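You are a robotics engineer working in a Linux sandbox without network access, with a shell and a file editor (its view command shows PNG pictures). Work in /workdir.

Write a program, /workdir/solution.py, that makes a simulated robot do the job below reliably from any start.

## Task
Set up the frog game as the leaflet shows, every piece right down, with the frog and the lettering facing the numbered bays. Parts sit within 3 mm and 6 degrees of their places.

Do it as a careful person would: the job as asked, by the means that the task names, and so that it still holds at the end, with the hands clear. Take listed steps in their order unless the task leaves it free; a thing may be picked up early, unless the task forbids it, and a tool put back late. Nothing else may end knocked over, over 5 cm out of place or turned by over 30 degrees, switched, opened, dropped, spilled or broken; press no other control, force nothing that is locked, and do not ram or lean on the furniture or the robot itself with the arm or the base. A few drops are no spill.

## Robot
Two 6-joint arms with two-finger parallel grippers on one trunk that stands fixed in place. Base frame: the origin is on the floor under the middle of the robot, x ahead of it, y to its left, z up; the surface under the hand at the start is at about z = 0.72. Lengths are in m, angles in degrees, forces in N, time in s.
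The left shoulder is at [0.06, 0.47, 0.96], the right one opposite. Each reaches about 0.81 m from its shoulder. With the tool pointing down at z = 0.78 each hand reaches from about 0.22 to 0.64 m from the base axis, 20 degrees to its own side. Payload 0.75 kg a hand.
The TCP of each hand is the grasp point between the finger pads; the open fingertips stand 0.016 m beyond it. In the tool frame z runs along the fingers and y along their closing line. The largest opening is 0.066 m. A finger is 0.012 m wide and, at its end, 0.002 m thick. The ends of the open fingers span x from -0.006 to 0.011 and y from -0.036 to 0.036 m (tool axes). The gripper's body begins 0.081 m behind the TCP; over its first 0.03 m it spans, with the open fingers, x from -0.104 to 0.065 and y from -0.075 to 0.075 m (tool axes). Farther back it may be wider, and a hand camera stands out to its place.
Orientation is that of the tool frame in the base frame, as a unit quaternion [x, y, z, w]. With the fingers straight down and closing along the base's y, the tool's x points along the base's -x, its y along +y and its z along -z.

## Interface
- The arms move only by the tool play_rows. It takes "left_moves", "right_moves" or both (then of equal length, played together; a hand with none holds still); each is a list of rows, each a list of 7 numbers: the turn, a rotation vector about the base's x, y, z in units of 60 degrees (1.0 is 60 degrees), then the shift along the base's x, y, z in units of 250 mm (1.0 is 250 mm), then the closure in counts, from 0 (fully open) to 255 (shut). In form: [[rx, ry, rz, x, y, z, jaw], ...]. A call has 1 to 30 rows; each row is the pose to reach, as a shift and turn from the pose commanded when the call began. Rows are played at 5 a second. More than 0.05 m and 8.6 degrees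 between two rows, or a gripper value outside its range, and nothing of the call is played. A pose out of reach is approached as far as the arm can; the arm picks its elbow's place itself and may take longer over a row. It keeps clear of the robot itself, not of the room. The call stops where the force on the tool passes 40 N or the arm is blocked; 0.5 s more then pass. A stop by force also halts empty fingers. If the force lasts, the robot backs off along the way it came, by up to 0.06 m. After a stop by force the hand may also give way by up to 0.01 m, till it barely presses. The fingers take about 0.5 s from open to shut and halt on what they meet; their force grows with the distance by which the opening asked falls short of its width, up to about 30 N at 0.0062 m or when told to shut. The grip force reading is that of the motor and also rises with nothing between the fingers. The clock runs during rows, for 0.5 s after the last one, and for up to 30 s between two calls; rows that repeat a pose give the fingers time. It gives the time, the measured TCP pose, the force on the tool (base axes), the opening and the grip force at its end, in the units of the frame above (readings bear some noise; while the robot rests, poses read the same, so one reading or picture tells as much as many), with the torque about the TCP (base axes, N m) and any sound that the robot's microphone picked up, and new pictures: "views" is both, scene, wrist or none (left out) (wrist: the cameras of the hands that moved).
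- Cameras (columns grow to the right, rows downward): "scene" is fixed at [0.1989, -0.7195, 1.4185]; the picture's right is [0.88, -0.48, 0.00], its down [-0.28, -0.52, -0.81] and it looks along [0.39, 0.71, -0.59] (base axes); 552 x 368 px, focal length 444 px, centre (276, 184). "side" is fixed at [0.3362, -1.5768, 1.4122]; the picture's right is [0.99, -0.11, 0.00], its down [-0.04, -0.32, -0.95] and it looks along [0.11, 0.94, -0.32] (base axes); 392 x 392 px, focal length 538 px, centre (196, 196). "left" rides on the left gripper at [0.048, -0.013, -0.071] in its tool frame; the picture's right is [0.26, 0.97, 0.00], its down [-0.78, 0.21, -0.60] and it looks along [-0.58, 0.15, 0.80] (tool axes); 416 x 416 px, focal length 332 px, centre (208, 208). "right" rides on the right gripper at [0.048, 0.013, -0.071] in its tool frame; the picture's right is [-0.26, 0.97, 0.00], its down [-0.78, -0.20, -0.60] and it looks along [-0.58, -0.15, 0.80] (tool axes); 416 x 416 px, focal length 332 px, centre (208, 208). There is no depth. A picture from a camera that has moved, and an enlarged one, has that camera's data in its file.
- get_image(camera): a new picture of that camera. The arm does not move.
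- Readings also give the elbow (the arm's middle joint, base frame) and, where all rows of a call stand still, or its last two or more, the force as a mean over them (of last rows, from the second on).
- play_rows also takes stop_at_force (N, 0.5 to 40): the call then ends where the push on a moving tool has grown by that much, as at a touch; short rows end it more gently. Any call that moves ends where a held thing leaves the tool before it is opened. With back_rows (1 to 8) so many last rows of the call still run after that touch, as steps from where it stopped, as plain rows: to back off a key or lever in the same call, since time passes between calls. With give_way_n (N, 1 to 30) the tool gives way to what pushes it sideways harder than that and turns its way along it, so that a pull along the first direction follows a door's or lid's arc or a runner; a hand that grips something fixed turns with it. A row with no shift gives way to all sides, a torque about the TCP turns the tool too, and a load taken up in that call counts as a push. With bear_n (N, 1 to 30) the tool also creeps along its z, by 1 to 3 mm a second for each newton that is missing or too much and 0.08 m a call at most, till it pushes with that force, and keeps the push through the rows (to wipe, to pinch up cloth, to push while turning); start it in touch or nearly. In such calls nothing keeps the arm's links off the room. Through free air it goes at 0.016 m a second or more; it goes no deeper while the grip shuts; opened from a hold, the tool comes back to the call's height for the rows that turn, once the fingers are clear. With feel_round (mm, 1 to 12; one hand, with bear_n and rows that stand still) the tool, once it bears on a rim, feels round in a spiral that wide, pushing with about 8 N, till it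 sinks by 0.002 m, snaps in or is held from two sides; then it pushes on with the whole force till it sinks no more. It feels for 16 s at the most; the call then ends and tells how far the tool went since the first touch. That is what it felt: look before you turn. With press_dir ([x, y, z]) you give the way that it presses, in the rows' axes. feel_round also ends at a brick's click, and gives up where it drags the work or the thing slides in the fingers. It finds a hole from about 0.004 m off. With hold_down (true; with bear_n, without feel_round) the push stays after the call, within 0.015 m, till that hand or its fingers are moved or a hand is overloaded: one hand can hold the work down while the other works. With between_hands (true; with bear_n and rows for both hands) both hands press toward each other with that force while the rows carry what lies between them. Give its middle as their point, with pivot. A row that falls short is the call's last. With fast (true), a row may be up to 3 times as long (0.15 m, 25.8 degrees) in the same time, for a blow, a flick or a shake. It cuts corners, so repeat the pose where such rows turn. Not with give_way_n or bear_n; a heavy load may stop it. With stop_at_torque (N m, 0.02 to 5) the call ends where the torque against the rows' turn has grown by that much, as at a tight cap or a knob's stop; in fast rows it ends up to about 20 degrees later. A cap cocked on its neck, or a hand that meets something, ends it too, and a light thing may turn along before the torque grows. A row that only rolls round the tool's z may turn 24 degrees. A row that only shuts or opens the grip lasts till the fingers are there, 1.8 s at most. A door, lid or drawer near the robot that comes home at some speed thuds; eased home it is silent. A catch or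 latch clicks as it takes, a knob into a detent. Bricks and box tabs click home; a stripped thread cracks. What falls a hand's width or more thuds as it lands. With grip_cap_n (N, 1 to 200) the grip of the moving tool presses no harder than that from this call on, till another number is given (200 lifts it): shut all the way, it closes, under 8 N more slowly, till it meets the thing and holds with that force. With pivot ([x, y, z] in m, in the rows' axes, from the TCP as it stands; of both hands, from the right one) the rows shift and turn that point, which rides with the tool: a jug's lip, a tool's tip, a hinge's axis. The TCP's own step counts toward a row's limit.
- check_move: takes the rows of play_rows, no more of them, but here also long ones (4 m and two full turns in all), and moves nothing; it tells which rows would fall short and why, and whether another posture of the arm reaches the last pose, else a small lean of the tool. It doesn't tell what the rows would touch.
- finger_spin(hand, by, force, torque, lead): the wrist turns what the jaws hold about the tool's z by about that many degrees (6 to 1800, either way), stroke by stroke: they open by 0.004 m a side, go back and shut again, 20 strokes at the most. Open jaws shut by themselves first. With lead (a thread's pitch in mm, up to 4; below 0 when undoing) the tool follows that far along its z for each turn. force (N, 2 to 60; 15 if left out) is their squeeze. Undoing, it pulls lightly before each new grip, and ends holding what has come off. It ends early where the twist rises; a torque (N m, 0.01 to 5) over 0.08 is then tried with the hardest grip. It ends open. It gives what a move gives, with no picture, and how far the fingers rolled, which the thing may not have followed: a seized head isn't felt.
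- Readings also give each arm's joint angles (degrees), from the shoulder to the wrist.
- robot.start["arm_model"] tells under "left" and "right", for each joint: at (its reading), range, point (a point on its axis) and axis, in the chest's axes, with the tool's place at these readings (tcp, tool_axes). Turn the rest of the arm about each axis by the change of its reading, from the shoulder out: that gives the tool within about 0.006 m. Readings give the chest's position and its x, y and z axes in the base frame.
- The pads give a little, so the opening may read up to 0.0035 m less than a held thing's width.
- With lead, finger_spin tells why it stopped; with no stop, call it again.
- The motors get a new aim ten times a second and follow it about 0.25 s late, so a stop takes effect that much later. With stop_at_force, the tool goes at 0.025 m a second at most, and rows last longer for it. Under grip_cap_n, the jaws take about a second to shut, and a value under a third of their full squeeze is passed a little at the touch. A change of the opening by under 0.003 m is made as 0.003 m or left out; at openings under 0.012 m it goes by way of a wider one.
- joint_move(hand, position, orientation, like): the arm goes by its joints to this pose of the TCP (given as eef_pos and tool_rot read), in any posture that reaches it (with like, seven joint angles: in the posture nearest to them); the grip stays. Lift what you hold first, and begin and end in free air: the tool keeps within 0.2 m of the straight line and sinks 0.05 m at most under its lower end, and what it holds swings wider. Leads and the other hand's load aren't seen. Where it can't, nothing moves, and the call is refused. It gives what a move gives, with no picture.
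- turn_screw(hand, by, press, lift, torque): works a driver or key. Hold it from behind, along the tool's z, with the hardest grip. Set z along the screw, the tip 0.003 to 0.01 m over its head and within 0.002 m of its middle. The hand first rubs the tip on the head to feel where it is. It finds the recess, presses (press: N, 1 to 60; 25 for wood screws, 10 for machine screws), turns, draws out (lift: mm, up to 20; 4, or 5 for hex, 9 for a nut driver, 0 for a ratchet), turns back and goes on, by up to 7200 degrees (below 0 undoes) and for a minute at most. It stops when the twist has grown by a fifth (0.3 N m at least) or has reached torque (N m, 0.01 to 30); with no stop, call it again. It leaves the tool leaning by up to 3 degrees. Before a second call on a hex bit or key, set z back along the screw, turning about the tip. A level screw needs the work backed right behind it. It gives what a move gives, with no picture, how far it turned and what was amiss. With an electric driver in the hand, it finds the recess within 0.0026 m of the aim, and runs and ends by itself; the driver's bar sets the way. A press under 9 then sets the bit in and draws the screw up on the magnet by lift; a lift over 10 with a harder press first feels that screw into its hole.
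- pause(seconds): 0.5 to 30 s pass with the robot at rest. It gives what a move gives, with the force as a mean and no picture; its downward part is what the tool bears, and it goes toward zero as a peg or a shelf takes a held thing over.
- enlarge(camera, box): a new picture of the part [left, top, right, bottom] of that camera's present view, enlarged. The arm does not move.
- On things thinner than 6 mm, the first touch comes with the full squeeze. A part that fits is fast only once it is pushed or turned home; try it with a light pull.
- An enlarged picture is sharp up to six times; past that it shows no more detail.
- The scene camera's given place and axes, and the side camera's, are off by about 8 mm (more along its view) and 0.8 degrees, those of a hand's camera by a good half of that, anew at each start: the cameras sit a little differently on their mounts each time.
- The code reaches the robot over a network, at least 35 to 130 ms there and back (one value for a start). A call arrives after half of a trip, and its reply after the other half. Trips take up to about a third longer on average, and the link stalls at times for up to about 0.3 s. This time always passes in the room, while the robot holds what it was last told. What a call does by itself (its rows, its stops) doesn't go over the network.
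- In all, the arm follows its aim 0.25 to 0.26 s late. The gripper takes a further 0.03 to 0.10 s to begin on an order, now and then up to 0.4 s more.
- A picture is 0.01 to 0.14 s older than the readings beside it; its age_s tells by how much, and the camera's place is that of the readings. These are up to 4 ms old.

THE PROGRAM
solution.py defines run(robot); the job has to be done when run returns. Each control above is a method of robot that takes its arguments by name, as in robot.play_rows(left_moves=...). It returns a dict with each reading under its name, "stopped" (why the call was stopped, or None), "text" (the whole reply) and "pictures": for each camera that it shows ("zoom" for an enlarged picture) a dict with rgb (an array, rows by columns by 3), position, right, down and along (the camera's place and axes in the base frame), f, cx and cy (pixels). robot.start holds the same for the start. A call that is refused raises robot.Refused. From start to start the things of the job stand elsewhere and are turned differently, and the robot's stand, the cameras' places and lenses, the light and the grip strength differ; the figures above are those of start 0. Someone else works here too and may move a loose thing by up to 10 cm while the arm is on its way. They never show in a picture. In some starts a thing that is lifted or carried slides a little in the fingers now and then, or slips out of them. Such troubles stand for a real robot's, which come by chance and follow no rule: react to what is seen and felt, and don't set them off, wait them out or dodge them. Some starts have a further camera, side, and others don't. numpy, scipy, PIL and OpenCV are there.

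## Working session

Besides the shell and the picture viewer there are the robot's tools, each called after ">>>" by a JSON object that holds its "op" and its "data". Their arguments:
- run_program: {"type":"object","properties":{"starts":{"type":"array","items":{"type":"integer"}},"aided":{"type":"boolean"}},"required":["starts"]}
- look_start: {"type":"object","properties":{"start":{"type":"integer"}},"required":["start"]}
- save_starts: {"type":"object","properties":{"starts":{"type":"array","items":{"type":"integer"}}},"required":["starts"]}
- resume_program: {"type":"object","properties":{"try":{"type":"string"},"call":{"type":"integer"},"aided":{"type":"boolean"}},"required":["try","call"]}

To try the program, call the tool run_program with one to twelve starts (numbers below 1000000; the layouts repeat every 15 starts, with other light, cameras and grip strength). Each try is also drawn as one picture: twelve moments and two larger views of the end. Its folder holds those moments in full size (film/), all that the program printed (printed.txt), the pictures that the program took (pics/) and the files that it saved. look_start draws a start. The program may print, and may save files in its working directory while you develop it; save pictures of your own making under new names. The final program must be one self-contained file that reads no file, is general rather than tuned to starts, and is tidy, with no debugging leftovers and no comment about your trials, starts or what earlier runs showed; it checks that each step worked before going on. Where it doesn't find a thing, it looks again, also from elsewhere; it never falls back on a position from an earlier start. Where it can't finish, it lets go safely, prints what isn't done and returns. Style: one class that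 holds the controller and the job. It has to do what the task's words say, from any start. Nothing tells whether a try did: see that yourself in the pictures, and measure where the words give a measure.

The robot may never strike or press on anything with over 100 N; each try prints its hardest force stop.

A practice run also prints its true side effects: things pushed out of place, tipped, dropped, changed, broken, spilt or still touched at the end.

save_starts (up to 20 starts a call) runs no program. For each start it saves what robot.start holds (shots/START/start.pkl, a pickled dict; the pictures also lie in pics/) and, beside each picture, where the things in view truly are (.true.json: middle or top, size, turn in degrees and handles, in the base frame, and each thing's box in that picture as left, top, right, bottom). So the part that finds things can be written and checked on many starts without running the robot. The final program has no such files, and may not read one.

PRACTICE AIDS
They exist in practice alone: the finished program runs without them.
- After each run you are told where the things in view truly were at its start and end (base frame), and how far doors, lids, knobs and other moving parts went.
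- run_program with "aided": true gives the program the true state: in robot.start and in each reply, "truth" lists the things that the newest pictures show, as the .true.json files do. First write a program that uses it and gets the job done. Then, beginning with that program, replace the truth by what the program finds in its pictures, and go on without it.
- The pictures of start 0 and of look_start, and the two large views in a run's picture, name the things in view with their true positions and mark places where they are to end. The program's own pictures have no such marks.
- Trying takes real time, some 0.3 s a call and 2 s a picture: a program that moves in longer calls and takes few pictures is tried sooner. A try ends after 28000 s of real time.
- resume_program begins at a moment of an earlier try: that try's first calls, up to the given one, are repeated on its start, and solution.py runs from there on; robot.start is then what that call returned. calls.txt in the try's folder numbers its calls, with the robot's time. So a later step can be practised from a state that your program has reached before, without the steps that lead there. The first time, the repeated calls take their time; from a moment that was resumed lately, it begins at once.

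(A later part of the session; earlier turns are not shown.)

```bash
cd /workdir && cat dev/src/70_handle.py dev/src/45_look.py
```

```text
    # --------------------------------------------------------------------- handling

    def confirm(self, hand, name):
        """Looks at a thing and what it rides on, and breaks off if it has been moved."""
        before, root = self.pose(name), self.root(name)
        points = self.landmarks(name)
        view = self.picture(hand, np.vstack([points, points.mean(0) + circle(8) * 45]))
        seen = self.observe(view, hand, root)
        if seen and root != name and self.observe(view, hand, name) is False and self.is_loose(name):
            self.lose(name)
        if seen is False or name not in self.known or norm((self.pose(name) - before)[:3, 3]) > 8:
            raise Setback(f'the {name} is not where it was')

    def close_in(self, hand, name, grip):
        """Brings the open fingers round a thing, watching that it stays, and shuts them."""
        def tool(back):
            return self.pose(name) @ grip.tool @ shift(z=-back)

        arm = self.arms[hand]
        self.failures[hand, id(grip)] += 1
        self.make_way(hand, self.line(hand, tool(STANDOFF), tool(0), 200))
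        self.travel(hand, self.reach(hand, tool(STANDOFF)), gap=grip.opening)
        self.confirm(hand, name)
        arm.grip, arm.engaged = grip, True
        self.glide(hand, tool(STANDOFF - 20))
        self.confirm(hand, name)
        self.settle(hand, tool(0))
        if grip.width:
            self.set_gap(hand, 0, 5)
            if arm.gap < grip.width / 4 and name in self.pending() and name != self.held(OTHER[hand]):
                self.lose(name)
            if not max(0.9 * grip.width - 1.6, 0.6) < arm.gap < grip.width + 3 + 6 * (grip.rough or name == 'case'):
                raise Setback(f'the fingers did not close on the {name} as they should')
        self.failures[hand, id(grip)] -= 1

    def let_go(self, hand):
        """Opens the fingers and draws them back the way they came."""
        arm = self.arms[hand]
        self.relax(hand)
        self.set_gap(hand, arm.grip.opening)
        arm.engaged = False
        ways = [self.pose(hand) @ shift(z=-STANDOFF * share) for share in (1, 0.8, 0.6, 0.4)]
        self.glide(hand, next((tool for tool in ways if self.joints_for(hand, tool, LEEWAY) is not None), ways[-1]), 40)

    def draw_in(self, hand):
        """Drags a heavy part along the table till the elbow is bent enough to lift it."""
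        start = self.pose(hand)
        bend = LADEN_BEND + 10 * norm(start[:2, 2])
        inward = unit(SHOULDER[hand] - apply(start, [0, 0, -HAND]))[:2]
        for _ in range(4):
            if self.joints(hand)[2] > bend:
                break
            ways = (shift(*inward * far, 3) @ start for far in range(5, 200, 5))
            tool = next(tool for tool in ways if self.reach(hand, tool)[2] > bend + 4)
            self.play(hand, self.commands(hand, self.line(hand, self.pose(hand), tool, 15)))

    def clasp(self, hand, name, grip):
        """Grips a part, which from then on rides with the hand."""
        root = self.root(name)
        self.close_in(hand, name, grip)
        # The pads square the part up; along them it stays as it stood.
        askew = log(inv(self.pose(hand)) @ self.pose(name) @ grip.tool) * [0, 1, 0, 1, 0, 1]
        into = adjoint(grip.tool)
        cov = into @ spread(4 if grip.rough else 1.5, (1, 0.6, 1)) @ into.T
        if root == 'frog':
            self.draw_in(hand)
        self.loosen(root, spread((0, 0, 1), (2, 2, 0)))
        self.assume(name, hand, exp(askew) @ inv(grip.tool), cov)

    def take(self, hand, name, grip):
        """Grips a part and lifts it clear."""
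        self.clasp(hand, name, grip)
        self.glide(hand, shift(z=PEG + 3) @ self.pose(hand), 8)
        # What lay on its side may swing down in a rough grasp.
        hangs = (grip.rough or name == 'frog') and abs(self.pose(name)[2, 2]) < 0.6
        self.glide(hand, shift(z=LIFT - PEG + 30 * hangs) @ self.pose(hand))
        self.arms[hand].engaged = False
        if hangs:
            self.check_hold(hand, name)

    def hand_over(self, giver, name, way):
        """Passes the held part to the other hand."""
        if way.cost == np.inf:
            raise Setback(f'the other hand cannot take the {name}')
        self.travel(OTHER[giver], REST, False)
        self.travel(giver, way.joints)
        self.check_hold(giver, name)
        self.clasp(OTHER[giver], name, way.grip)
        self.let_go(giver)
        self.arms[OTHER[giver]].engaged = False
        self.travel(giver, REST, False)
        self.tries[name] = 0

    def surroundings(self, name, base):
        """Points on a part, and round it on the base below."""
        points = self.landmarks(name)
        below = np.vstack([points[:10], points.mean(0) + circle(10) * 55])
        below[:, 2] = self.pose(base)[2, 3] if base else TABLE
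        return np.vstack([points, below])

    def watch(self, hand, name, base, earlier):
        """Has the other hand look, from a new side, at a part and the base under it."""
        viewer, points = OTHER[hand], self.surroundings(name, base)
        form = SHAPES[kind(name)]
        size = norm(form.half)
        if not any(self.face(viewer, points, (190 + size, far + size), (low, 60), earlier, [name], form.paint)
                   for far, low in ((320, 22), (560, 15))):
            return None
        earlier.append(self.joints(viewer))
        view = self.picture(viewer, points)
        if base and self.observe(view, viewer, base) is False:
            raise Setback(f'the {base} is not where it was')
        seen = self.observe(view, viewer, name)
        return self.find_swung(view, hand, name) if seen is False else seen

    def find_swung(self, view, hand, name):
        """Seeks a part that has swung between the pads."""
        pinch, camera = self.pose(hand) @ shift(z=TIP - 4), self.pose(OTHER[hand] + ' camera')
        poses = [pinch @ turn('y', angle) @ inv(pinch) @ self.pose(name) for angle in range(-84, 85, 12)]
        fits = [self.align(view, camera, pose, self.members(name), self.slack(name) + spread(3, 4)) for pose in poses]
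        fit, pose = max(zip(fits, poses), key=lambda trial: trial[0].matched)
        if fit.score < 0.65:
            return False
        self.assume(name, hand, inv(self.pose(hand)) @ pose @ exp(fit.twist), self.slack(name) + spread(2, 3))
        return self.observe(view, OTHER[hand], name)

    def check_hold(self, hand, name):
        """Looks how a part sits in the fingers, and breaks off if it has swung."""
        before, earlier = self.frames[name].local, []
        for _ in range(4):
            seen = self.watch(hand, name, None, earlier)
            if seen:
                break
        if seen is False or np.degrees(norm(log(inv(before) @ self.frames[name].local)[:3])) > 12:
            raise Setback(f'the {name} has turned in the fingers')

    def work_in(self, hand, name, goal, entry):
        """Lowers a part into its seat, circling a little so that it finds its way in."""
        point, against = goal[:3, 3], np.zeros(2)
        steps, tool = self.wrist_steps(hand, point), goal @ inv(self.frames[name].local)

        def height():
            return self.pose(name)[2, 3] - point[2]

        def press(top, bottom, radius, rows):
            drift = (self.pose(hand) - tool)[:2, 3]
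            against[:] -= unit(drift) * np.clip(norm(drift) - 1, 0, 3)
            path = [self.reach(hand, shift(*against, top + (bottom - top) * share) @ tool) for share in eased(rows)]
            commands = self.commands(hand, path)
            commands[:, 3:] = (path + self.neutral(hand) - self.joints(hand))[:, 3:]
            phase = np.arange(rows) * 2 * np.pi / 7
            circling = np.c_[np.cos(phase), np.sin(phase), 0.4 * np.sin(phase * 0.62)] * radius
            circling *= ramp(np.minimum(np.arange(rows) + 1, np.arange(rows)[::-1]), 0, 4)[:, None]
            self.follow(hand, commands + circling @ steps.T, 2)

        aim = entry - 5
        press(height(), aim, 1.5, 24)
        for radius in (3, 4.5):
            if height() > entry - 3:
                press(aim, aim - 1, radius, 28)
                aim -= 1
        if height() > entry - 3:
            return
        press(aim, -1.5, 1.5, 24)
        for depth in (1.5, 4.5):
            if height() > 0.8:
                press(-depth, -depth - 3, 2.5, 18)

    def glance(self, hand, name, base):
        """Looks at a part and the base under it with both cameras, from where they are.

        Tells whether they agree with its being there."""
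        self.loosen(name, self.slack(name) / 100)
        seen = []
        for viewer in (OTHER[hand], hand):
            view = self.picture(viewer, self.surroundings(name, base))
            self.observe(view, viewer, base)
            seen.append(self.observe(view, viewer, name))
        return True in seen or False not in seen

    def doubt(self, name, other):
        """The standard deviation of a thing's place as seen from another, in its worst direction."""
        matrix = self.relative(name, other)[3:]
        return np.sqrt(np.linalg.eigvalsh(matrix @ self.cov @ matrix.T)[-1])

    def seat(self, hand, name, base, seat):
        """Carries the held part over its seat, lines it up by sight and puts it in."""
        def tool(lift):
            # A side board comes down a little way off the back board.
            away = shift(x=-0.5 * (lift - entry - 4) * (kind(name) == 'side'))
            return shift(z=lift) @ self.pose(base) @ seat @ away @ inv(self.frames[name].local)

        entry, earlier, sighted = 12 if name == 'wheel' else PEG, [], False
        self.make_way(hand, self.line(hand, tool(LIFT), tool(0), 200))
        self.travel(hand, self.reach(hand, tool(LIFT)))
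        self.arms[hand].engaged = True
        self.loosen(name, self.slack(name) / 50)
        for _ in range(7):
            seen = self.watch(hand, name, base, earlier)
            if seen is False:
                self.loosen(name, self.slack(name))
            if seen:
                self.glide(hand, tool(entry + (10 if sighted else 16)))
                if sighted and self.glance(hand, name, base) and self.doubt(name, base) < 1.1:
                    break
            sighted = sighted or seen
        else:
            raise Setback(f'cannot make out how the {name} sits in the fingers')
        self.settle(hand, tool(entry + 4))
        self.work_in(hand, name, self.pose(base) @ seat, entry)
        self.loosen(base, spread((0, 0, 0.2), (0.5, 0.5, 0)))
        seen = self.glance(hand, name, base)
        miss = (self.pose(name) - self.pose(base) @ seat)[:3, 3]
        if not seen or norm(miss[:2]) > 3.5 or miss[2] > entry / 3:
            raise Setback(f'the {name} did not go in')
        self.assume(name, base, seat, SEATED[kind(name)] + spread(0.5, (0.3, 0.3, 1.5)))
        self.let_go(hand)
        if not self.glance(hand, name, base) or (self.frames[name].local - seat)[2, 3] > 2:
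            raise Setback(f'the {name} is not right down')

    def stand(self, hand, name, pose):
        """Sets the held part down on the table."""
        def tool(lift):
            return shift(z=lift) @ pose @ inv(self.frames[name].local)

        self.make_way(hand, self.line(hand, tool(LIFT), tool(0), 200))
        self.travel(hand, self.reach(hand, tool(LIFT)))
        self.check_hold(hand, name)
        self.arms[hand].engaged = True
        self.glide(hand, tool(8))
        self.follow(hand, self.commands(hand, self.line(hand, self.pose(hand), tool(-3), 5)))
        self.assume(name, None, pose, spread((0.05, 0.05, 4), (3, 3, 0.2)) if pose[2, 2] > 0.99 else spread(4, 3))
        self.let_go(hand)

    def slide(self, stroke):
        """Pulls or pushes a base along the table."""
        hand, base = stroke.hand, stroke.base
        self.travel(OTHER[hand], REST, False)
        self.close_in(hand, stroke.member, stroke.grip)
        start = self.pose(base)
        self.homes.setdefault(base, start)
        self.failures[hand, id(stroke.handle)] += 0.5
        if not stroke.grip.width:
            self.glide(hand, self.pose(hand) @ shift(z=PUSH_GAP - 6), 20)
        tool = self.pose(hand)
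        way = (stroke.move @ tool - tool)[:3, 3]
        path = self.line(hand, tool, shift(*unit(way) * (2 if stroke.grip.width else 6)) @ stroke.move @ tool, 25)
        path = np.pad(path, ((4, 5), (0, 0)), 'edge')
        # The arm leans into the drag and lifts a little; else it would press the base down.
        drag = TABLE_FRICTION * self.weight(base) * (unit(way) + [0, 0, 0.3])
        leads = [give(hand, joints, drag * min(row / 8, 1)) for row, joints in enumerate(path)]
        self.play(hand, self.commands(hand, path) + leads)
        moved = self.pose(hand) @ inv(tool) @ start
        self.assume(base, None, upright(*moved[:2, 3], TABLE, yaw_of(moved)) @ STANCES[base][0],
                    spread((0.05, 0.05, 8), (15, 15, 0.2)))
        self.let_go(hand)
        if not self.observe(self.picture(hand), hand, base):
            self.inspect(self.viewer(base), base, 1)
        if (self.pose(base) @ inv(start) @ tool - tool)[:3, 3] @ way > 0.5 * way @ way:
            self.failures[hand, id(stroke.handle)] -= 0.5

    def members(self, name):
        """A thing and its riders, with their poses in it."""
        return [(member, inv(self.pose(name)) @ self.pose(member)) for member in self.family(name)]

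    def slack(self, name):
        """How a thing may have moved unnoticed: on the table, in the fingers or in its seat."""
        parent = self.frames[name].parent
        if parent is None:
            axes, cov = np.eye(4), spread((0, 0, 5), (12, 12, 0))
        elif parent in self.arms:
            axes, cov = self.pose(parent), spread((2, 7, 2), (4, 0.3, 4))
        else:
            axes, cov = self.pose(parent), spread(3, (2, 2, 4))
        if parent is None or parent in self.things:
            axes[:3, 3] = self.pose(name)[:3, 3]
        into = adjoint(inv(self.pose(name)) @ axes)
        return into @ cov @ into.T

    def observe(self, view, hand, name):
        """Corrects the filter by one thing in one picture.

        Tells whether it is there, or None if the picture leaves that open."""
        camera, pose, members = self.pose(hand + ' camera'), self.pose(name), self.members(name)
        bare = name == 'case' or len(members) == 1
        floor = spread(6 / SHAPES[kind(name)].half.max(), 0.15) if bare else spread(0.4, 0.6)
        matrix = self.relative(name, hand + ' camera')
        cov = matrix @ self.cov @ matrix.T + floor
        fit, moved = self.align(view, camera, pose, members, 2 * cov, bare), False
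        if fit.count < 20:
            return None
        # Of a part at the fingers, too little shows to tell that it has shifted in its hold.
        distance = norm(apply(pose, SHAPES[kind(name)].centre) - camera[:3, 3])
        cramped = self.frames[name].parent and name != 'frog' and distance < 185
        if fit.score < 0.75 and not cramped:
            wider = self.align(view, camera, pose, members, cov + self.slack(name), bare)
            if wider.score > max(fit.score + 0.18, 0.65) and wider.matched > fit.matched + 8:
                fit, moved = wider, True
        if fit.score < 0.55:
            return False if fit.score < 0.42 else None
        soften = np.linalg.inv(3 * np.eye(6) + fit.information @ floor)
        information, pull = soften @ fit.information, soften @ fit.pull
        surprise = np.linalg.solve(np.eye(6) + information @ cov, pull)
        if moved or surprise @ cov @ surprise > 25:
            if cramped:
                return None
            self.loosen(name, self.slack(name))
        self.correct(matrix, information, pull)
        return True

    def discover(self, view, hand, name):
        """Seeks a thing anywhere in this picture."""
        camera = self.pose(hand + ' camera')
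        members = self.members(name) if name in self.known else [(name, np.eye(4))] + [
            (part, local) for part, (holder, local) in PACKED.items() if holder == name]
        form, others = SHAPES[kind(name)], self.obstacles([name, *self.arms])
        best, found = 0.62, None
        for parent, pose, sway, odds in self.guesses(view, camera, members):
            if best > 0.95 * odds:
                break
            # The guess is fitted as if the camera were right about everything but its tilt and height.
            level = shift(*apply(pose, form.centre))
            matrix = adjoint(inv(level)) @ self.sensitivity(hand + ' camera')
            matrix[2:5] = 0
            into = adjoint(inv(pose) @ level)
            own, both = (into @ cov @ into.T for cov in (sway, sway + matrix @ self.cov @ matrix.T))
            fit = self.align(view, camera, pose, members, both)
            pose = pose @ exp(own @ np.linalg.solve(both, fit.twist))
            merit = odds * fit.score * min(1, fit.share / 0.6, fit.count / 30)
            if merit > best and (name in BASES or abs(self.clearance(apply(pose, form.skin), others)) < 12):
                best, found = merit, (parent, inv(self.pose(parent)) @ pose, own + into @ spread(0, (20, 20, 0)) @ into.T)
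        if found is None:
            return False
        self.assume(name, *found)
        for part, local in members[1:]:
            self.assume(part, name, local, SEATED[kind(part)])
        self.observe(view, hand, name)
        return True

    def guesses(self, view, camera, members):
        """What a thing may rest on, its pose there, how uncertain that is and how likely."""
        name = members[0][0]
        last, size = self.pose(name)[:3, 3], SHAPES[kind(name)].half.max()
        supports, stray = [None], last.any() and name in SEATS
        if stray:
            supports += [base for base in BASES if self.overhang(last, base) < 30 + size]
            for part, base, seat in SOCKETS:
                if kind(part) == kind(name) and norm(apply(self.pose(base), seat[:3, 3]) - last) < 70:
                    yield base, shift(z=3) @ self.pose(base) @ seat, spread(3, (1.5, 1.5, 4)), 1
        standing = spread((0.05, 0.05, 5), (8, 8, 5 if name == 'frog' else 0.2))
        ways = [(stance, standing if stance[2, 2] > 0.99 else spread((3, 3, 5), (8, 8, 1)), 1)
                for stance in STANCES[kind(name)][:None if stray else 1]]
        ways += [(stance, spread((10, 10, 6), (8, 8, size / 10)), 0.93) for stance in LEANINGS[kind(name)] if stray]
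        for (stance, sway, odds), base in product(ways, supports):
            height = self.pose(base)[2, 3] if base else TABLE
            poses = [pose for pose in self.likely_poses(view, camera, members, shift(z=height) @ stance)
                     if not base or self.overhang(apply(pose, SHAPES[kind(name)].centre), base) < 10]
            for pose in poses[:5 if sway is standing else 3]:
                yield base, pose, sway, odds

    def overhang(self, point, base):
        """How far a point lies outside a base, seen from above."""
        return box_distance(apply(inv(self.pose(base)), point)[:2], SHAPES[base].half[:2])

    def likely_poses(self, view, camera, members, stance):
        """Slides and turns an outline over a plan of the picture; gives its best poses."""
        form = SHAPES[kind(members[0][0])]
        height, cell, rim_cells = apply(stance, form.centre)[2], 4, int(form.half.max() / 4) + 5
        height = stance[2, 3] if form.holes else height
        grid = np.mgrid[-200:1300:cell, -1000:1000:cell, :1][..., 0].transpose(1, 2, 0) + [0, 0, height]
        pixels = project(view, apply(inv(camera), grid))
        shown = ((pixels > 0) & (pixels < view.size)).all(2)
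        plans = {paint: np.where(shown, cv2.GaussianBlur(sample(image, pixels), (0, 0), 1), np.nan)
                 for paint, image in view.paints.items()}
        plan = np.nan_to_num([plans[SHAPES[kind(name)].paint] for name, _ in members]).max(0)
        lit, eye = plan > 0.1, camera[:3, 3]
        depth, _, behind = cast(self.scene([name for name, _ in members]), eye, grid[lit])
        plan[lit] *= (depth > norm(grid[lit] - eye, axis=1)) & ~np.isin(behind, ALIKE[form.paint])
        radius = form.half[:2].mean() / cell
        patch = cv2.GaussianBlur(plan, (0, 0), 0.6 * radius) - cv2.GaussianBlur(plan, (0, 0), 1.5 * radius)
        patch *= (np.abs(grid[..., :2] - [540, 0]) < [380, 620]).all(2) & (norm(grid - eye, axis=2) < 720)
        size, trials = 2 * rim_cells + 1, []
        for _ in range(4):
            peak = np.array(np.unravel_index(patch.argmax(), patch.shape))
            if patch.max() < 0.04:
                break
            cv2.circle(patch, peak[::-1].tolist(), rim_cells, 0, -1)
            for coarse in range(0, 360, 30):
                spot = upright(*grid[tuple(peak)][:2], 0, coarse)
                outline = self.outline(view, camera, spot @ stance, members, [], 140)
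                best = []
                for fine in range(-12, 13, 6) if len(outline.points) > 20 else ():
                    pose, corners = spot @ turn('z', fine) @ stance, []
                    for aside in (-4, 6):
                        rays = apply(pose, outline.points + aside * outline.normals) - camera[:3, 3]
                        flat = camera[:3, 3] + rays * (height - camera[2, 3]) / rays[:, 2:]
                        corners.append(np.clip(np.round((flat - grid[0, 0])[:, :2] / cell) - rim_cells,
                                               0, np.array(patch.shape) - size).astype(int))
                    steps = np.array([plans[paint][a:a + size, b:b + size] - plans[paint][c:c + size, d:d + size]
                                      for paint, (a, b), (c, d) in zip(outline.paints, *corners)])
                    merit = np.nan_to_num(steps.clip(-0.1, 0.3)).mean(0) * min(1, outline.share / 0.7)
                    offset = np.array(np.unravel_index(merit.argmax(), merit.shape)) - rim_cells
                    best.append((merit.max(), shift(*offset * cell) @ pose))
                trials += sorted(best, key=lambda trial: -trial[0])[:1]
        return [pose for _, pose in sorted(trials, key=lambda trial: -trial[0])]

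    def picture(self, hand, points=None):
        """A picture from a hand's camera, enlarged to just hold the points."""
        lens = self.arms[hand].lens
        if points is not None:
            pixels = project(lens, apply(inv(self.pose(hand + ' camera')), points))
            low, high = np.clip([pixels.min(0), pixels.max(0)], 0, lens.size)
            half = np.maximum(((high - low) / lens.size).max() * 0.5 + 0.08, 0.17) * lens.size
            if half[0] < 0.42 * lens.size[0]:
                middle = np.clip((low + high) / 2, half, lens.size - half)
                corners = np.r_[middle - half, middle + half].tolist()
                return view_of(self.robot.enlarge(camera=hand, box=corners)['pictures']['zoom'])
        return view_of(self.robot.get_image(camera=hand)['pictures'][hand])

    def face(self, hand, points, distance, elevation, earlier=(), ignore=(), paint=None):
        """Takes a hand to where its camera sees the points, unlike in the earlier postures.

        It avoids a background that looks like their paint."""
        target, mount = points.mean(0), self.frames[hand + ' camera'].local
        options = []
        for _ in range(2500):
            azimuth, roll = self.random.uniform(-180, 180, 2)
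            camera = (upright(*target, azimuth) @ turn('y', 90 + self.random.uniform(*elevation))
                      @ turn('z', roll) @ shift(z=-self.random.uniform(*distance)) @ turn('x', -12))
            joints = self.joints_for(hand, camera @ inv(mount))
            if joints is not None and joints[2] > 46:
                options.append((joints, camera[:3, 3]))
                if len(options) == 90:
                    break
        if not options:
            return False
        postures, eyes = map(np.array, zip(*options))
        starts, ends = np.repeat(eyes, len(points), 0), np.tile(points, (len(eyes), 1))
        depth, _, behind = cast(self.scene([hand, *ignore]), starts, ends)
        plain = (depth > norm(ends - starts, axis=1) - 4) & ~np.isin(behind, ALIKE.get(paint, ()))
        merit = 6 * plain.reshape(len(eyes), -1).mean(1)
        merit -= np.abs(postures - self.joints(hand)) @ PACE / 90
        if len(earlier):
            before = unit(np.array([(self.tool_at(hand, joints) @ mount)[:3, 3] for joints in earlier]) - target)
            apart = np.degrees(np.arccos(np.clip(unit(eyes - target) @ before.T, -1, 1)))
            merit += 2 * ramp(apart.min(1), 0, 60)
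            merit += ramp(norm(postures[:, None] - earlier, axis=2).min(1), 0, 100) * (len(earlier) > 1) * 2
        obstacles = self.obstacles([hand])
        lowest = TABLE + (110 if self.known == set(self.things) else 170)

        def roomy(joints):
            skin = self.arm_points(hand, joints)
            return skin[:, 2].min() > lowest and self.clearance(skin, obstacles) > 35

        for joints in islice(filter(roomy, postures[np.argsort(-merit)]), 12):
            if self.route(hand, joints, 30):
                self.travel(hand, joints, False)
                return True
        return False

    def landmarks(self, name, pose=None):
        """A few points spread over a thing; of the case, over its deck."""
        if name == 'case':
            points = np.array([(*hole[:2], 0) for hole in SHAPES[name].holes])
        else:
            points = np.vstack([apply(local, SHAPES[kind(member)].skin) for member, local in self.members(name)])
            points = points[self.random.permutation(len(points))[:30]]
        return apply(self.pose(name) if pose is None else pose, points)

    def seek(self, names, hand=None):
        """Looks the table over, part by part, till these free-standing things are found."""
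        missing = list(names)
        spots = [np.array(spot) for spot in SURVEY]
        last = self.pose(names[0])[:2, 3]
        if last.any():
            spots = [last, last] + sorted(spots, key=lambda spot: norm(spot - last))
        for spot in spots * 2:
            viewer = hand or ('left' if spot[1] > 0 else 'right')
            points = circle(12) * 130 + [*spot, TABLE + 70]
            if self.face(viewer, points, (340, 480), (45, 85), ignore=self.things):
                view = self.picture(viewer)
                missing = [name for name in missing if not self.discover(view, viewer, name)]
            if not missing:
                return
        raise Setback('cannot find: ' + ', '.join(missing))

    def inspect(self, hand, name, views=2):
        """Looks at a free-standing thing from several sides, and seeks it if it is gone."""
        earlier = []
        size = norm(SHAPES[kind(name)].half)
        for _ in range(views + 4):
            if not any(self.face(hand, self.landmarks(name), (160 + 0.6 * size, far + 0.6 * size), (low, 80),
                                 earlier, self.family(name)[name == 'case':])
                       for far, low in ((260, 35), (480, 20))):
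                raise Setback(f'cannot get a view of the {name}')
            seen = self.observe(self.picture(hand, self.landmarks(name)), hand, name)
            earlier.append(self.joints(hand))
            views -= bool(seen)
            if views == 0:
                return
            if seen is False and not self.discover(self.picture(hand), hand, name):
                self.seek([name], hand)
        raise Setback(f'cannot make out the {name}')
```

```bash
cd /workdir && cat dev/src/20_models.py dev/src/25_paint.py dev/src/40_track.py
```

```text
# ------------------------------------------------------------------------- the game
# A part's origin is the middle of the face it rests on when seated; a base's origin is
# the middle of its top. The case's bays, the frog and the lettering face their own -y.

TABLE = 720.0
PEG = 15.0
CHAMFER = 1.2
GRAZING = {'green': 0.17, 'black': 0.09}
BOTH = (-1, 1)


def peg(x, width, thickness, paint):
    return box((x - width / 2, x + width / 2), (-thickness / 2, thickness / 2), (-PEG, 0), paint)


def frog_shape():
    solids = [egg((0, 4, 29), (20.9, 32.8, 19.6), -38, 'frog'),
              egg((0, -19, 58.7), (21.9, 23, 8.1), -42.6, 'frog'),
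              egg((0, -24, 39.7), (22, 22, 6.1), -4, 'frog'),
              egg((0, -18.7, 48.7), (18, 15, 10.7), -22, 'red'),
              convex(np.vstack([circle(32) * [28, 34.1, 0] + [0, 0, z] for z in (0, 4.6)]), 'frog'),
              peg(0, 32, 24, 'vague')]
    for side in BOTH:
        solids += [egg((19.5 * side, 12.8, 15.9), (8.3, 19.1, 12.6), -20, 'frog'),
                   egg((12 * side, -11.8, 63.8), (6.3, 6.3, 6.3), 0, 'frog'),
                   egg((14.8 * side, -13.9, 66.9), (3.6, 3.6, 3.6), 0, 'vague'),
                   egg((16 * side, -19, 15), (4.5, 4.5, 15), -15, 'vague')]
    return shape(solids, step=6)


def post_shape():
    horn = np.array([(3.6, 30.5), (11, 30.5), (11, 45), (7, 45), (3.6, 40)])
    return shape([box((-11, 11), (-4, 4), (0, 30.5), 'black'), peg(0, 14, 8, 'black')]
                 + [plate(horn * [side, 1], 8, 'black') for side in BOTH], step=4)


def wheel_shape():
    along_x = turn('y', 90)
    return shape([box((-23, 23), (-20, 20), (-1.1, 1.1), 'red', turn('x', 45 * side))
                  for side in BOTH]
                 + [rod([(5, -26), (6.3, -24), (6.3, 24), (5, 26)], 'red', along_x),
                    rod([(3, -41), (3, 41)], 'vague', along_x)], step=4)


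def hoop_shape():
    solids = [rod([(3, -4.6), (3, 4.6)], 'brass', shift(z=31) @ turn('y', -angle) @ shift(21.6))
              for angle in np.arange(11.25, 180, 22.5)]
    for side in BOTH:
        solids += [rod([(3, -PEG), (3, 31)], 'brass', shift(22 * side)),
                   rod([(6, 0), (6, 2.5), (3.5, 4)], 'brass', shift(22 * side))]
    return shape(solids, step=4)


def side_shape():
    corners = [(-83.75, 0), (83.75, 0), (83.75, 85), (38.75, 85), (-83.75, 40)]
    return shape([plate(corners, 9, 'red')] + [peg(45 * side, 24, 9, 'vague') for side in BOTH])


def back_shape():
    heights = (120, 119.4, 118, 115.3, 111, 104.5, 90.5)
    top = [(129.4 * side * i / 6, z) for i, z in enumerate(heights) for side in BOTH]
    return shape([plate([(-129.4, 0), (129.4, 0)] + top, 9, 'green'),
                  box((-110, 110), (-4.7, -4), (57.7, 62.3), 'yellow')]
                 + [peg(70 * side, 28, 9, 'vague') for side in BOTH])


def case_shape():
    pairs = [(70, 103, 14.4, 4.9), (125, 58.7, 4.9, 12.4), (125, -31.3, 4.9, 12.4),
             (72, 45, 17), (80, -25, 17), (102, -62, 3.4), (58, -62, 3.4), (31, -70, 4.4, 7.4)]
    holes = [(0, -70, 18), (0, 40, 16.4, 12.4)]
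    holes += [(hole[0] * side, *hole[1:]) for hole in pairs for side in BOTH]
    return shape([box((-140, 140), (-120, 120), (-18, 0), 'wood'),
                  box((-140, 140), (-120, 120), (-62, -18), 'green')], holes, 15)


SHAPES = {'case': case_shape(), 'frog': frog_shape(), 'post': post_shape(),
          'wheel': wheel_shape(), 'hoop': hoop_shape(), 'back': back_shape(),
          'side': side_shape(),
          'block': shape([box((-95, 95), (-70, 70), (-23, 0), 'wood')], step=15),
          'rack': shape([box((-100, 100), (-75, 75), (-23, 0), 'wood')], step=15)}


def resting(name, rotation):
    """The pose of a thing that is turned so, centred over the origin and touching z = 0."""
    form = SHAPES[name]
    lowest = min(apply(rotation, solid.hull.points)[:, 2].min() for solid in form.solids)
    return shift(*-apply(rotation, form.centre)[:2], -lowest) @ rotation


def stances(name):
    """The poses in which a thing can rest on the plane z = 0, the steadiest first."""
    flat = [(0, -1, 0), (0, 1, 0)]
    flanks = [(x * side, y, z) for x, y, z in ((0.99, -0.06, 0.09), (0.94, 0.17, 0.28), (0.41, 0.68, 0.61))
              for side in BOTH]
    frog = [(0, 0, -1), (0, 0.62, 0.79), *flanks, (0, 0.56, -0.83), (0, -0.56, -0.83)]
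    downs = {'frog': frog, 'post': [*flat, (1, 0, 0)], 'back': flat, 'side': flat,
             'hoop': [(0, side, 0.06) for side in BOTH]}.get(name, [(0, 0, -1)])
    turns = [Rotation.align_vectors([[0, 0, -1]], [down])[0].as_rotvec() for down in downs]
    return [resting(name, exp(np.r_[rotation, 0, 0, 0])) for rotation in turns]


def leanings(name):
    """Poses near which a fallen part may be, if it leans on something."""
    if name == 'frog':
        return STANCES[name]
    tilts = [np.eye(4)] + [turn(axis, 30 * side) for axis, side in product('xy', BOTH)]
    return [resting(name, tilt @ stance) for stance, tilt in product([*STANCES[name], np.eye(4)], tilts)]


STANCES = {name: stances(name) for name in SHAPES}
LEANINGS = {name: leanings(name) for name in SHAPES}

# Weights in newtons.
WEIGHT = {'frog': 4.5, 'back': 1.5, 'side': 0.6, 'case': 13.0, 'rack': 3.0, 'block': 3.0}
TABLE_FRICTION = 0.6

# The parts' places in the case, in the leaflet's order.
SEATS = {'frog': shift(0, 40),
         'post 1': upright(-31, -70, 0, 90), 'post 2': upright(31, -70, 0, 90),
         'wheel': shift(0, -70, 33.5),
         'hoop 1': shift(-80, -62), 'hoop 2': shift(80, -62),
         'back board': shift(0, 103),
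         'side board 1': upright(-125, 13.7, 0, 90), 'side board 2': upright(125, 13.7, 0, 90)}

# The sockets in which the parts come.
PACKED = {'post 1': ('block', upright(-70, 35, 0, 90)), 'post 2': ('block', upright(-20, 35, 0, 90)),
          'hoop 1': ('block', shift(-45, -45)), 'hoop 2': ('block', shift(45, -45)),
          'back board': ('rack', shift(0, 55)),
          'side board 1': ('rack', shift(0, -55)), 'side board 2': ('rack', shift())}


SOCKETS = [(name, 'case', seat) for name, seat in SEATS.items()] + [(name, *PACKED[name]) for name in PACKED]

# The play of a part in its socket.
SEATED = {'frog': spread((0.2, 0.2, 1), 0.3), 'post': spread((1.2, 0.4, 1.5), 0.3),
          'wheel': spread((20, 0.3, 0.6), 0.5), 'hoop': spread((0.8, 0.2, 0.5), 0.3),
          'back': spread((0.8, 0.1, 0.2), 0.3), 'side': spread((0.8, 0.1, 0.3), 0.3)}

# Parts of the table to look at in turn.
SURVEY = [(450, -20), (520, -280), (520, 330), (680, -250), (330, -150), (450, 40), (660, 50),
          (500, -450), (330, 300), (700, 330)]


BASES = ('case', 'block', 'rack')


def kind(name):
    return name.split()[0]


# ------------------------------------------------------------------------ the robot

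SHOULDER = {'left': np.array([60.0, 470, 960]), 'right': np.array([60.0, -470, 960])}
MIRROR = {'left': np.array([-1, 1, 1, -1, 1, -1]), 'right': np.ones(6)}
OTHER = {'left': 'right', 'right': 'left'}
UPPER_ARM, FOREARM, HAND, ELBOW_SET = 305.9, 300.0, 200.0, 11.24
LOWEST = np.array([-25, -75, 38, -160, 15, -166])
HIGHEST = np.array([125, 67, 160, 160, 117, 166])
LEEWAY = 8.0
REST = np.array([5.0, -45, 125, 0, 90, 0])
# A step of the joints that raises the tool.
HOIST = np.array([0.0, -9, 0, 0, 7, 0])
# The share of a row that one degree of each joint takes at the most.
PACE = np.array([0.33, 0.33, 0.22, 0.14, 0.14, 0.14])
# Degrees that a joint gives to one newton, for each millimetre that a degree of it moves the tool.
SOFTNESS = np.array([0.03, 0.014, 0.018, 0.05, 0.08, 0.05])
OPEN = 66.0
TIP = 16.0
BERTH = {'left': 25, 'right': 25, 'stand': 12}
SPARE = 16.0
STANDOFF = 60.0
LIFT = 45.0
PUSH_GAP = 16.0
AWKWARD = 7.5
LADEN_BEND = 60.0

FINGER = shape([convex([(x * half, y, z) for half, ys, z in
                        ((6, (0, 2.5), TIP), (28, (5, 27), -54), (28, (5, 27), -81))
                        for x in BOTH for y in ys], 'black')], step=6)
# The fingertips may come right down on what a part lies on.
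FINGER.skin[:, 2] = np.minimum(FINGER.skin[:, 2], TIP - 6)
PALM = shape([box((-25, 25), (-75, 75), (-112, -81), 'black'),
              box((-60, 35), (-36, 36), (-215, -112), 'black'),
              box((-104, -55), (-25, 25), (-155, -102), 'black'),
              box((42, 66), (-26, 26), (-112, -69), 'black')], step=14)
LIMB = shape([box((-32, 32), (-38, 38), (0, FOREARM), 'black')], step=35)
STAND = shape([box((-240, 160), (-640, 640), (TABLE, 842), 'black')], step=200)
ROOM = [('table', shift(500, 0, TABLE - 53), (900, 900, 50)),
        ('leaflet', shift(900, 20, 860), (170, 150, 140)),
        ('wall', shift(500, 760, 1000), (900, 100, 900)),
        ('wall', shift(500, -800, 1000), (900, 100, 900))]


def links(hand, joints):
    """The frames of the six joints, and last that of the tool, seen from the shoulder."""
    a = joints * MIRROR[hand]
    elbow = turn('y', ELBOW_SET) @ shift(z=UPPER_ARM) @ turn('y', a[2] - ELBOW_SET)
    frames = [turn('z', a[0])]
    for step in (turn('y', a[1]), elbow, shift(z=FOREARM) @ turn('z', a[3]),
                 turn('y', a[4]), turn('z', a[5]), shift(z=HAND)):
        frames.append(frames[-1] @ step)
    return frames


def joint_twists(hand, joints, base):
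    """The twist that one degree of each joint makes, with the shoulder at this pose."""
    twists = [adjoint(base @ frame)[:, axis] for frame, axis in zip(links(hand, joints), (2, 1, 1, 2, 1, 2))]
    return np.transpose(twists) * np.radians(MIRROR[hand])


def give(hand, joints, force):
    """How far the joints' commands have to lead for the tool to exert this force."""
    tool = links(hand, joints)[-1][:3, 3]
    return force @ joint_twists(hand, joints, shift(*-tool))[3:] * SOFTNESS


def read_joints(hand, reply):
    """The joint readings, refined by the tool's position, which is rounded more finely."""
    joints = np.delete(reply[hand + '_joint angles'], 2)
    tool = links(hand, joints)[-1][:3, 3]
    rest = np.array(reply[hand + '_eef_pos']) * 1000 - SHOULDER[hand] - tool
    return joints + np.linalg.pinv(joint_twists(hand, joints, shift(*-tool))[3:]) @ rest


def strides(hand, path):
    """The share of a full row that each step of a joint path takes."""
    tools = [links(hand, joints)[-1] for joints in path]
    twists = np.array([log(inv(a) @ b) for a, b in zip(tools, tools[1:])])
    return np.max([np.degrees(norm(twists[:, :3], axis=1)) / 8.6, norm(twists[:, 3:], axis=1) / 50,
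                   np.abs(np.diff(path, axis=0)).max(1) / 9], axis=0)


def solve(hand, tool, leeway):
    """The joints for a tool pose seen from the shoulder, or None beyond easy reach."""
    wrist = tool[:3, 3] - HAND * tool[:3, 2]
    far = norm(wrist)
    if not 100 < far < UPPER_ARM + FOREARM:
        return None
    swing = np.degrees(np.arctan2(wrist[1], wrist[0]))
    inner = np.arccos((UPPER_ARM ** 2 + far ** 2 - FOREARM ** 2) / (2 * UPPER_ARM * far))
    lean = np.degrees(np.arccos(wrist[2] / far) - inner)
    bend = np.degrees(np.arccos((far ** 2 - UPPER_ARM ** 2 - FOREARM ** 2)
                                / (2 * UPPER_ARM * FOREARM)))
    rest = (turn('z', swing) @ turn('y', lean + bend)).T @ tool
    twists = np.degrees([np.arctan2(rest[1, 2], rest[0, 2]), np.arccos(np.clip(rest[2, 2], -1, 1)),
                         np.arctan2(rest[2, 1], -rest[2, 0])])
    joints = np.array([swing, lean - ELBOW_SET, bend + ELBOW_SET, *twists]) * MIRROR[hand]
    return joints if np.maximum(LOWEST - joints, joints - HIGHEST).max() < leeway else None


def grasp(pad, yaw, lean, width, cost=0.0, depth=7.0, frame=np.eye(4), rough=False, erect=False):
    """Tool poses in a thing's frame, with the fingertips this deep beyond the pad point.

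    A rough grasp only serves to shift a thing about; an erect one only holds it upright."""
    tool = frame @ upright(*pad, yaw) @ turn('y', 180 - lean) @ shift(z=depth - TIP)
    return [Record(tool=tool @ turn('z', roll), width=width, cost=cost + (lean / 25) ** 2, rough=rough,
                   erect=erect, opening=min(OPEN, width + SPARE) if width else 0) for roll in (0, 180)]


def grasp_table():
    table = {kind(name): [] for name in SEATS}
    upper_jaw, head = shift(0, -19, 58.7) @ turn('x', 47.4), shift(0, -26, 53.4) @ turn('x', 38)
    for lean in range(-70, 71, 10):
        table['frog'] += grasp((0, min(0.13 * lean, 0), 28.5 + max(-0.1 * lean, 0.03 * lean)), 90, lean, 41, depth=0)
        table['post'] += grasp((0, 0, 26), 0, lean, 8) + grasp((0, 0, 33), 90, lean, 22, 1.5)
        table['hoop'] += grasp((0, 0, 25), 90, lean, 50, 1, 10)
        for side in BOTH if abs(lean) <= 60 else ():
            # The pads lie along the bow, so that it cannot roll between them.
            bow = np.radians(np.clip(20 + side * lean, 5, 90))
            table['hoop'] += grasp((21 * side * np.cos(bow), 0, 31 + 21 * np.sin(bow)), 0, lean, 6,
                                   2 * (side * lean < -25), 13)
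        for depth in (1, 8):
            table['frog'] += grasp((0, 0, 13), 0, lean, 16.3, 13 - depth / 2 - (lean / 25) ** 2, depth, upper_jaw, True, True)
        for depth in (12, 19):
            table['frog'] += grasp((0, 0, 0), 0, lean, 39, 9 - depth / 3 - (lean / 25) ** 2, depth, head, True)
        for yaw, width in ((0, 24), (90, 32)):
            table['frog'] += grasp((0, 0, 9), yaw, lean, width, 2, 4, turn('x', 180), True)
        for side in BOTH if abs(lean) <= 50 else ():
            # A part that lies flat is taken with the fingertips just over the table.
            depth = (3.2 - 6 * abs(np.sin(np.radians(lean)))) / np.cos(np.radians(lean))
            flat = turn('x', 90 * side)
            table['post'] += grasp((0, 30 * side, 0), 90, lean, 22, 3, depth, flat)
            table['hoop'] += grasp((0, 23 * side, -0.7), 90, lean, 50, 3, depth, flat)
            table['side'] += grasp((-73, 22 * side, 0), 10 * side, lean, 45, 7, depth, flat, True)
            for end in BOTH if side * lean >= 0 else ():
                y = -side * (9 if lean else 11)
                table['back'] += grasp((70 * end, y, 0), 90, lean, 28, 3 if lean else 5, depth, flat, True)
                table['side'] += grasp((45 * end, y, 0), 90, lean, 24, 3 if lean else 5, depth, flat, True)
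        for roll in range(0, 360, 90):
            table['wheel'] += grasp((0, 0, 13), 0, lean, 30, 0, 11, turn('x', roll))
            if abs(lean) < 40:
                table['wheel'] += grasp((0, 0, 16), 0, lean, 2.3, 4, 6, turn('x', roll + 45))
        for x, z in ((0, 108), (-50 * np.sign(lean), 104)):
            table['back'] += grasp((x, 0, z), 0, lean, 9, abs(x) / 15, 14)
        for x, z in ((5, 60), (50, 70) if lean < 0 else (-40, 44)):
            table['side'] += grasp((x, 0, z), 0, lean, 9, abs(x) / 20, 14)
    return {name: [grip for grip in grips if box_distance(
        apply(grip.tool, PALM.skin) - SHAPES[name].centre, SHAPES[name].half).min() > 3]
        for name, grips in table.items()}


def handle_table():
    """For each thing, places at which it slides a base along: pinched, or pushed when shut."""
    leans = range(-30, 31, 15)
    webs = [(0, -102, 0, 35)] + [web for side in BOTH for web in (
        (117 * side, -25, 90, 46), (113 * side, 45, 90, 54), (76 * side, 10, 6.5 * side, 39))]
    sites = {'case': [((x, y, -3), yaw, leans, width, 0, 10) for x, y, yaw, width in webs],
             'side': [((x, 0, 25), 0, range(-45, 46, 15), 9, 0, 7) for x in (-55, 0, 55)],
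             'post': [((0, 0, 16), yaw, range(-60, 61, 15), width, 1, 7) for yaw, width in ((0, 8), (90, 22))],
             'rack': [], 'block': []}
    for name, yaw, along in product(('case', 'rack', 'block'), (0, 90, 180, 270), (-0.8, -0.4, 0, 0.4, 0.8)):
        half = SHAPES[name].half
        pad = apply(turn('z', yaw), [-1, along, 0]) * half - [0, 0, 0.8 * half[2]]
        sites[name].append((pad, yaw, (25, 35, 45, 55), 0, 2, -PUSH_GAP))
    return {name: [Record(pad=np.array(pad), grips=[grip for lean in leans for grip in grasp(pad, yaw, lean, *rest)],
                          inward=None if rest[0] else turn('z', yaw)[:3, 0])
                   for pad, yaw, leans, *rest in places] for name, places in sites.items()}


GRASPS = grasp_table()
HANDLES = handle_table()
# Turns of a part that make no difference in its seat.
TWINS = {name: [turn('z', yaw) @ turn('x', roll)
                for yaw in ((0, 180) if name in ('post', 'hoop', 'wheel') else (0,))
                for roll in (range(0, 360, 15) if name == 'wheel' else (0,))] for name in GRASPS}


# ------------------------------------------------------------------------- pictures

# Paints that a picture does not tell apart from the one named.
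ALIKE = {'black': ('black', 'green', 'hole'), 'green': ('green', 'black', 'frog', 'hole'),
         'frog': ('frog', 'green'), 'red': ('red',), 'brass': ('brass', 'yellow'),
         'yellow': ('yellow', 'brass', 'wood'), 'wood': ('wood', 'brass', 'yellow')}


def ramp(values, low, high):
    return np.clip((values - low) / (high - low), 0, 1)


def paint_maps(rgb):
    """For each paint, how much every pixel looks like it, from 0 to about 1."""
    logs = np.log(cv2.GaussianBlur(rgb, (0, 0), 0.6) + 12)
    red, green, blue = logs.transpose(2, 0, 1)
    light = logs.max(2)
    warm = ramp(red - green, -0.15, -0.03) * ramp(red - green, 0.95, 0.7)
    return {'red': ramp(red - green, 0.35, 0.85) * ramp(green - blue, 0.7, 0.35),
            'frog': ramp(green - red, -0.05, 0.25) * ramp(green - blue, 0.1, 0.5),
            'green': np.maximum(ramp(green - red, 0, 0.35) * ramp(green - blue, 0.9, 0.5),
                                0.6 * ramp(light, 4.4, 3.6)),
            'black': 1.3 * ramp(light, 5.2, 3.5) * ramp(light - logs.min(2), 1.2, 0.45),
            'brass': ramp(green - blue, 0.3, 1.1) * ramp(red - green, -0.2, -0.03),
            'yellow': ramp(green - blue, 0.15, 0.5) * warm,
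            'wood': ramp((green - blue) * (1 + ramp(light, 5.48, 5.58)), 0.08, 0.38)
            * warm * ramp(light, 3.6, 4.4),
            'hole': 1.8 * ramp(light, 5.45, 3.2)}


def view_of(picture):
    rgb = picture['rgb'].astype(np.float32)
    return Record(rgb=cv2.GaussianBlur(rgb, (0, 0), 0.7), paints=paint_maps(rgb), blurred={},
                  f=picture['f'], centre=np.array([picture['cx'], picture['cy']]) - 0.5,
                  size=np.array(rgb.shape[1::-1]))


def project(view, points):
    return points[..., :2] / np.maximum(points[..., 2:], 1) * view.f + view.centre


def sample(image, pixels):
    return cv2.remap(image, pixels.astype(np.float32), None, cv2.INTER_LINEAR,
                     borderMode=cv2.BORDER_REPLICATE)


def contrast(view, outline, poses, blur):
    """For each pose before the camera, how well the paints end at the outline."""
    rotations = poses[:, :3, :3].transpose(0, 2, 1)
    points = outline.points @ rotations + poses[:, None, :3, 3]
    aside = outline.normals @ rotations * (points[..., 2:] * (1.2 * blur + 0.5) / view.f)
    inner, outer = project(view, points - aside), project(view, points + aside)
    shown = ((inner > 0) & (inner < view.size)).all(2)
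    total = np.zeros(len(poses))
    for paint in set(outline.paints):
        if (paint, blur) not in view.blurred:
            view.blurred[paint, blur] = cv2.GaussianBlur(view.paints[paint], (0, 0), blur)
        image, mine = view.blurred[paint, blur], outline.paints == paint
        steps = sample(image, inner[:, mine]) - sample(image, outer[:, mine])
        total += (np.clip(steps, -0.1, 0.4) * shown[:, mine]).sum(1)
    return total / len(outline.paints)


def find_edges(view, pixels, normals, paints, reach):
    """How far along each normal its paint ends, in pixels; NaN where it does not."""
    steps = np.arange(-np.ceil(reach) - 3, np.ceil(reach) + 3.1, 0.5)
    lines = pixels[:, None] + normals[:, None] * steps[:, None]
    colours = sample(view.rgb, lines)
    painted = np.zeros(lines.shape[:2])
    for paint in set(paints):
        painted[paints == paint] = sample(view.paints[paint], lines[paints == paint])
    slope = norm(colours[:, 6:-4] - colours[:, 4:-6], axis=2)
    before, peak, after = slope[:, :-2], slope[:, 1:-1], slope[:, 2:]
    drop = painted[:, 1:-11] - painted[:, 11:-1]
    steps = steps[6:-6]
    merit = ((peak >= before) & (peak > after) & (peak > 5) & (drop > 0.2)) * (
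        np.minimum(drop, 0.6) * peak ** 0.3 * np.exp(-0.7 * (steps / reach) ** 2))
    best = np.arange(len(merit)), merit.argmax(1)
    curve = np.minimum(before[best] - 2 * peak[best] + after[best], -1e-6)
    found = steps[best[1]] + 0.25 * (before[best] - after[best]) / curve
    return np.where(merit[best] > 0, found, np.nan)


    # ----------------------------------------------------------------------- seeing

    def outline(self, view, camera, pose, members, scene, count=260, bare=False):
        """The visible outline of things that ride on one pose, in that pose's frame.

        Bare, it is that of the first thing alone."""
        eye = camera[:3, 3]
        pixel = norm(pose[:3, 3] - eye) / view.f
        placed = [(name, pose @ local, SHAPES[kind(name)]) for name, local in members]
        pieces = []
        for name, place, form in placed[:1] if bare else placed:
            seen_from = apply(inv(place), eye)
            step = max(2.5 * pixel, norm(form.half) / 22)
            for solid in form.solids:
                if solid.paint in ALIKE and (name != 'case' or solid.paint == 'wood'):
                    pieces.append((name, place, solid.paint, *silhouette(solid, seen_from, step)))
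            for hole in form.holes if seen_from[2] > 20 else ():
                pieces.append((name, place, 'hole', *rim(hole, seen_from, 4)))
        points = np.vstack([apply(place, spots) for _, place, _, spots, _ in pieces])
        normals = np.vstack([ways @ place[:3, :3].T for _, place, _, _, ways in pieces])
        sizes = [len(piece[3]) for piece in pieces]
        owners = np.repeat([piece[0] for piece in pieces], sizes)
        paints = np.repeat([piece[2] for piece in pieces], sizes)
        seen = apply(inv(camera), points)
        pixels = project(view, seen)
        keep = np.flatnonzero(((pixels > 4) & (pixels < view.size - 4)).all(1) & (seen[:, 2] > 30))

        scene = scene + placed
        distance = norm(points[keep] - eye, axis=1)
        aside = normals[keep] * np.maximum(2.5 * distance / view.f, 0.9)[:, None]
        _, inner_owner, inner_paint = cast(scene, eye, points[keep] - 0.5 * unit(aside))
        depth, outer_owner, outer_paint = cast(scene, eye, points[keep] + aside)
        clear = (inner_paint == paints[keep]) & (depth > distance - 1.5 * norm(aside, axis=1))
        for paint, alike in ALIKE.items():
            clear &= (paints[keep] != paint) | ~np.isin(outer_paint, alike + ('vague',))
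        clear = np.where(paints[keep] == 'hole', outer_owner == owners[keep], clear)
        share = np.isin(inner_owner, [name for name, _ in members]).sum() / len(points)
        keep = keep[clear & (inner_owner == owners[keep])]
        keep = keep[np.linspace(0, len(keep) - 1, min(count, len(keep))).astype(int)]
        return Record(points=apply(inv(pose), points[keep]), paints=paints[keep],
                      normals=normals[keep] @ pose[:3, :3], share=share)

    @staticmethod
    def edge_rows(view, outline, seen):
        """The outline's pixels and normals, and how a twist moves it along those normals."""
        points = apply(seen, outline.points)
        pixels = project(view, points)
        across = outline.normals @ seen[:2, :3].T
        scale = view.f / np.maximum(points[:, 2], 1) / norm(across, axis=1)
        rows = np.c_[np.cross(outline.points, outline.normals), outline.normals] * scale[:, None]
        return pixels, unit(across), rows

    def search(self, view, outline, seen, cov):
        """The twist, likely under this covariance, at which the outline fits best."""
        values, vectors = np.linalg.eigh(cov)
        root = vectors * np.sqrt(np.maximum(values, 0))
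        effect = self.edge_rows(view, outline, seen)[2] @ root
        _, sizes, axes = np.linalg.svd(effect / np.sqrt(len(effect)), full_matrices=False)
        root = root @ axes.T
        widest = project(view, apply(seen, outline.points)).std(0).max() / 3
        blurs = [blur for blur in (16, 8, 4, 2, 1) if blur <= max(1, min(sizes[0] / 2, widest))]
        guesses = np.vstack([np.zeros(6), self.random.normal(size=(900, 6)) * 1.2])
        for blur in np.repeat(blurs, 2):
            twists = guesses @ root.T
            poses = np.tile(np.eye(4), (len(twists), 1, 1))
            poses[:, :3, :3] = Rotation.from_rotvec(twists[:, :3]).as_matrix()
            poses[:, :3, 3] = twists[:, 3:]
            merit = contrast(view, outline, seen @ poses, blur)
            best = guesses[np.argsort(-merit * np.exp(-0.006 * (guesses ** 2).sum(1)))[:20]]
            steps = self.random.normal(size=(12, 20, 6)) * np.minimum(0.35 * blur / (sizes + 1e-9), 0.4)
            guesses = np.vstack([best, *(best + steps)])
        return root @ best[0]

    def align(self, view, camera, pose, members, cov, bare=False):
        """Fits an outline to a picture, from a pose that is uncertain by this covariance."""
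        scene = self.scene([name for name, _ in members])
        fit = Record(twist=np.zeros(6), score=0.0, count=0, matched=0, share=0)
        seen = inv(camera) @ pose
        outline = self.outline(view, camera, pose, members, scene, 130, bare)
        if len(outline.points) < 12:
            return fit
        twist = self.search(view, outline, seen, cov)
        blunt = max(0.5, 0.2 * view.f / norm(seen[:3, 3]))
        for reach in (9, 6, 4.5, 3.5, 3):
            if reach in (9, 3.5):
                outline = self.outline(view, camera, pose @ exp(twist), members, scene, 260, bare)
                if len(outline.points) < 12:
                    return fit
            pixels, normals, rows = self.edge_rows(view, outline, seen @ exp(twist))
            offsets = find_edges(view, pixels, normals, outline.paints, reach * blunt + 1)
            found = ~np.isnan(offsets)
            rows, paints = rows[found], outline.paints[found]
            aims = offsets[found] + rows @ twist
            noise = blunt * np.where(paints == 'wood', 2, 1)
            for _ in range(4):
                # Blur and glare shift all the edges of one paint alike.
                scatter = np.diag(noise ** 2 + (3 * (aims - rows @ twist) / reach) ** 2)
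                weighted = np.linalg.solve(scatter + (paints[:, None] == paints) * (0.4 * blunt) ** 2, rows).T
                fit.information, fit.pull = weighted @ rows, weighted @ aims
                twist = cov @ np.linalg.solve(np.eye(6) + fit.information @ cov, fit.pull)
        # Where it is dark on both sides, a missing edge says little.
        sides = pixels[:, None] + normals[:, None] * np.array([[-3], [3]])
        murky = (sample(view.paints['black'], sides).min(1) > 0.85) & ~found
        fit.twist, fit.count, fit.share = twist, len(found) - 0.8 * murky.sum(), outline.share * (1 - murky.mean())
        fit.matched = np.exp(-((aims - rows @ twist) / (3 * noise)) ** 2).sum()
        fit.score = fit.matched / fit.count
        return fit
```

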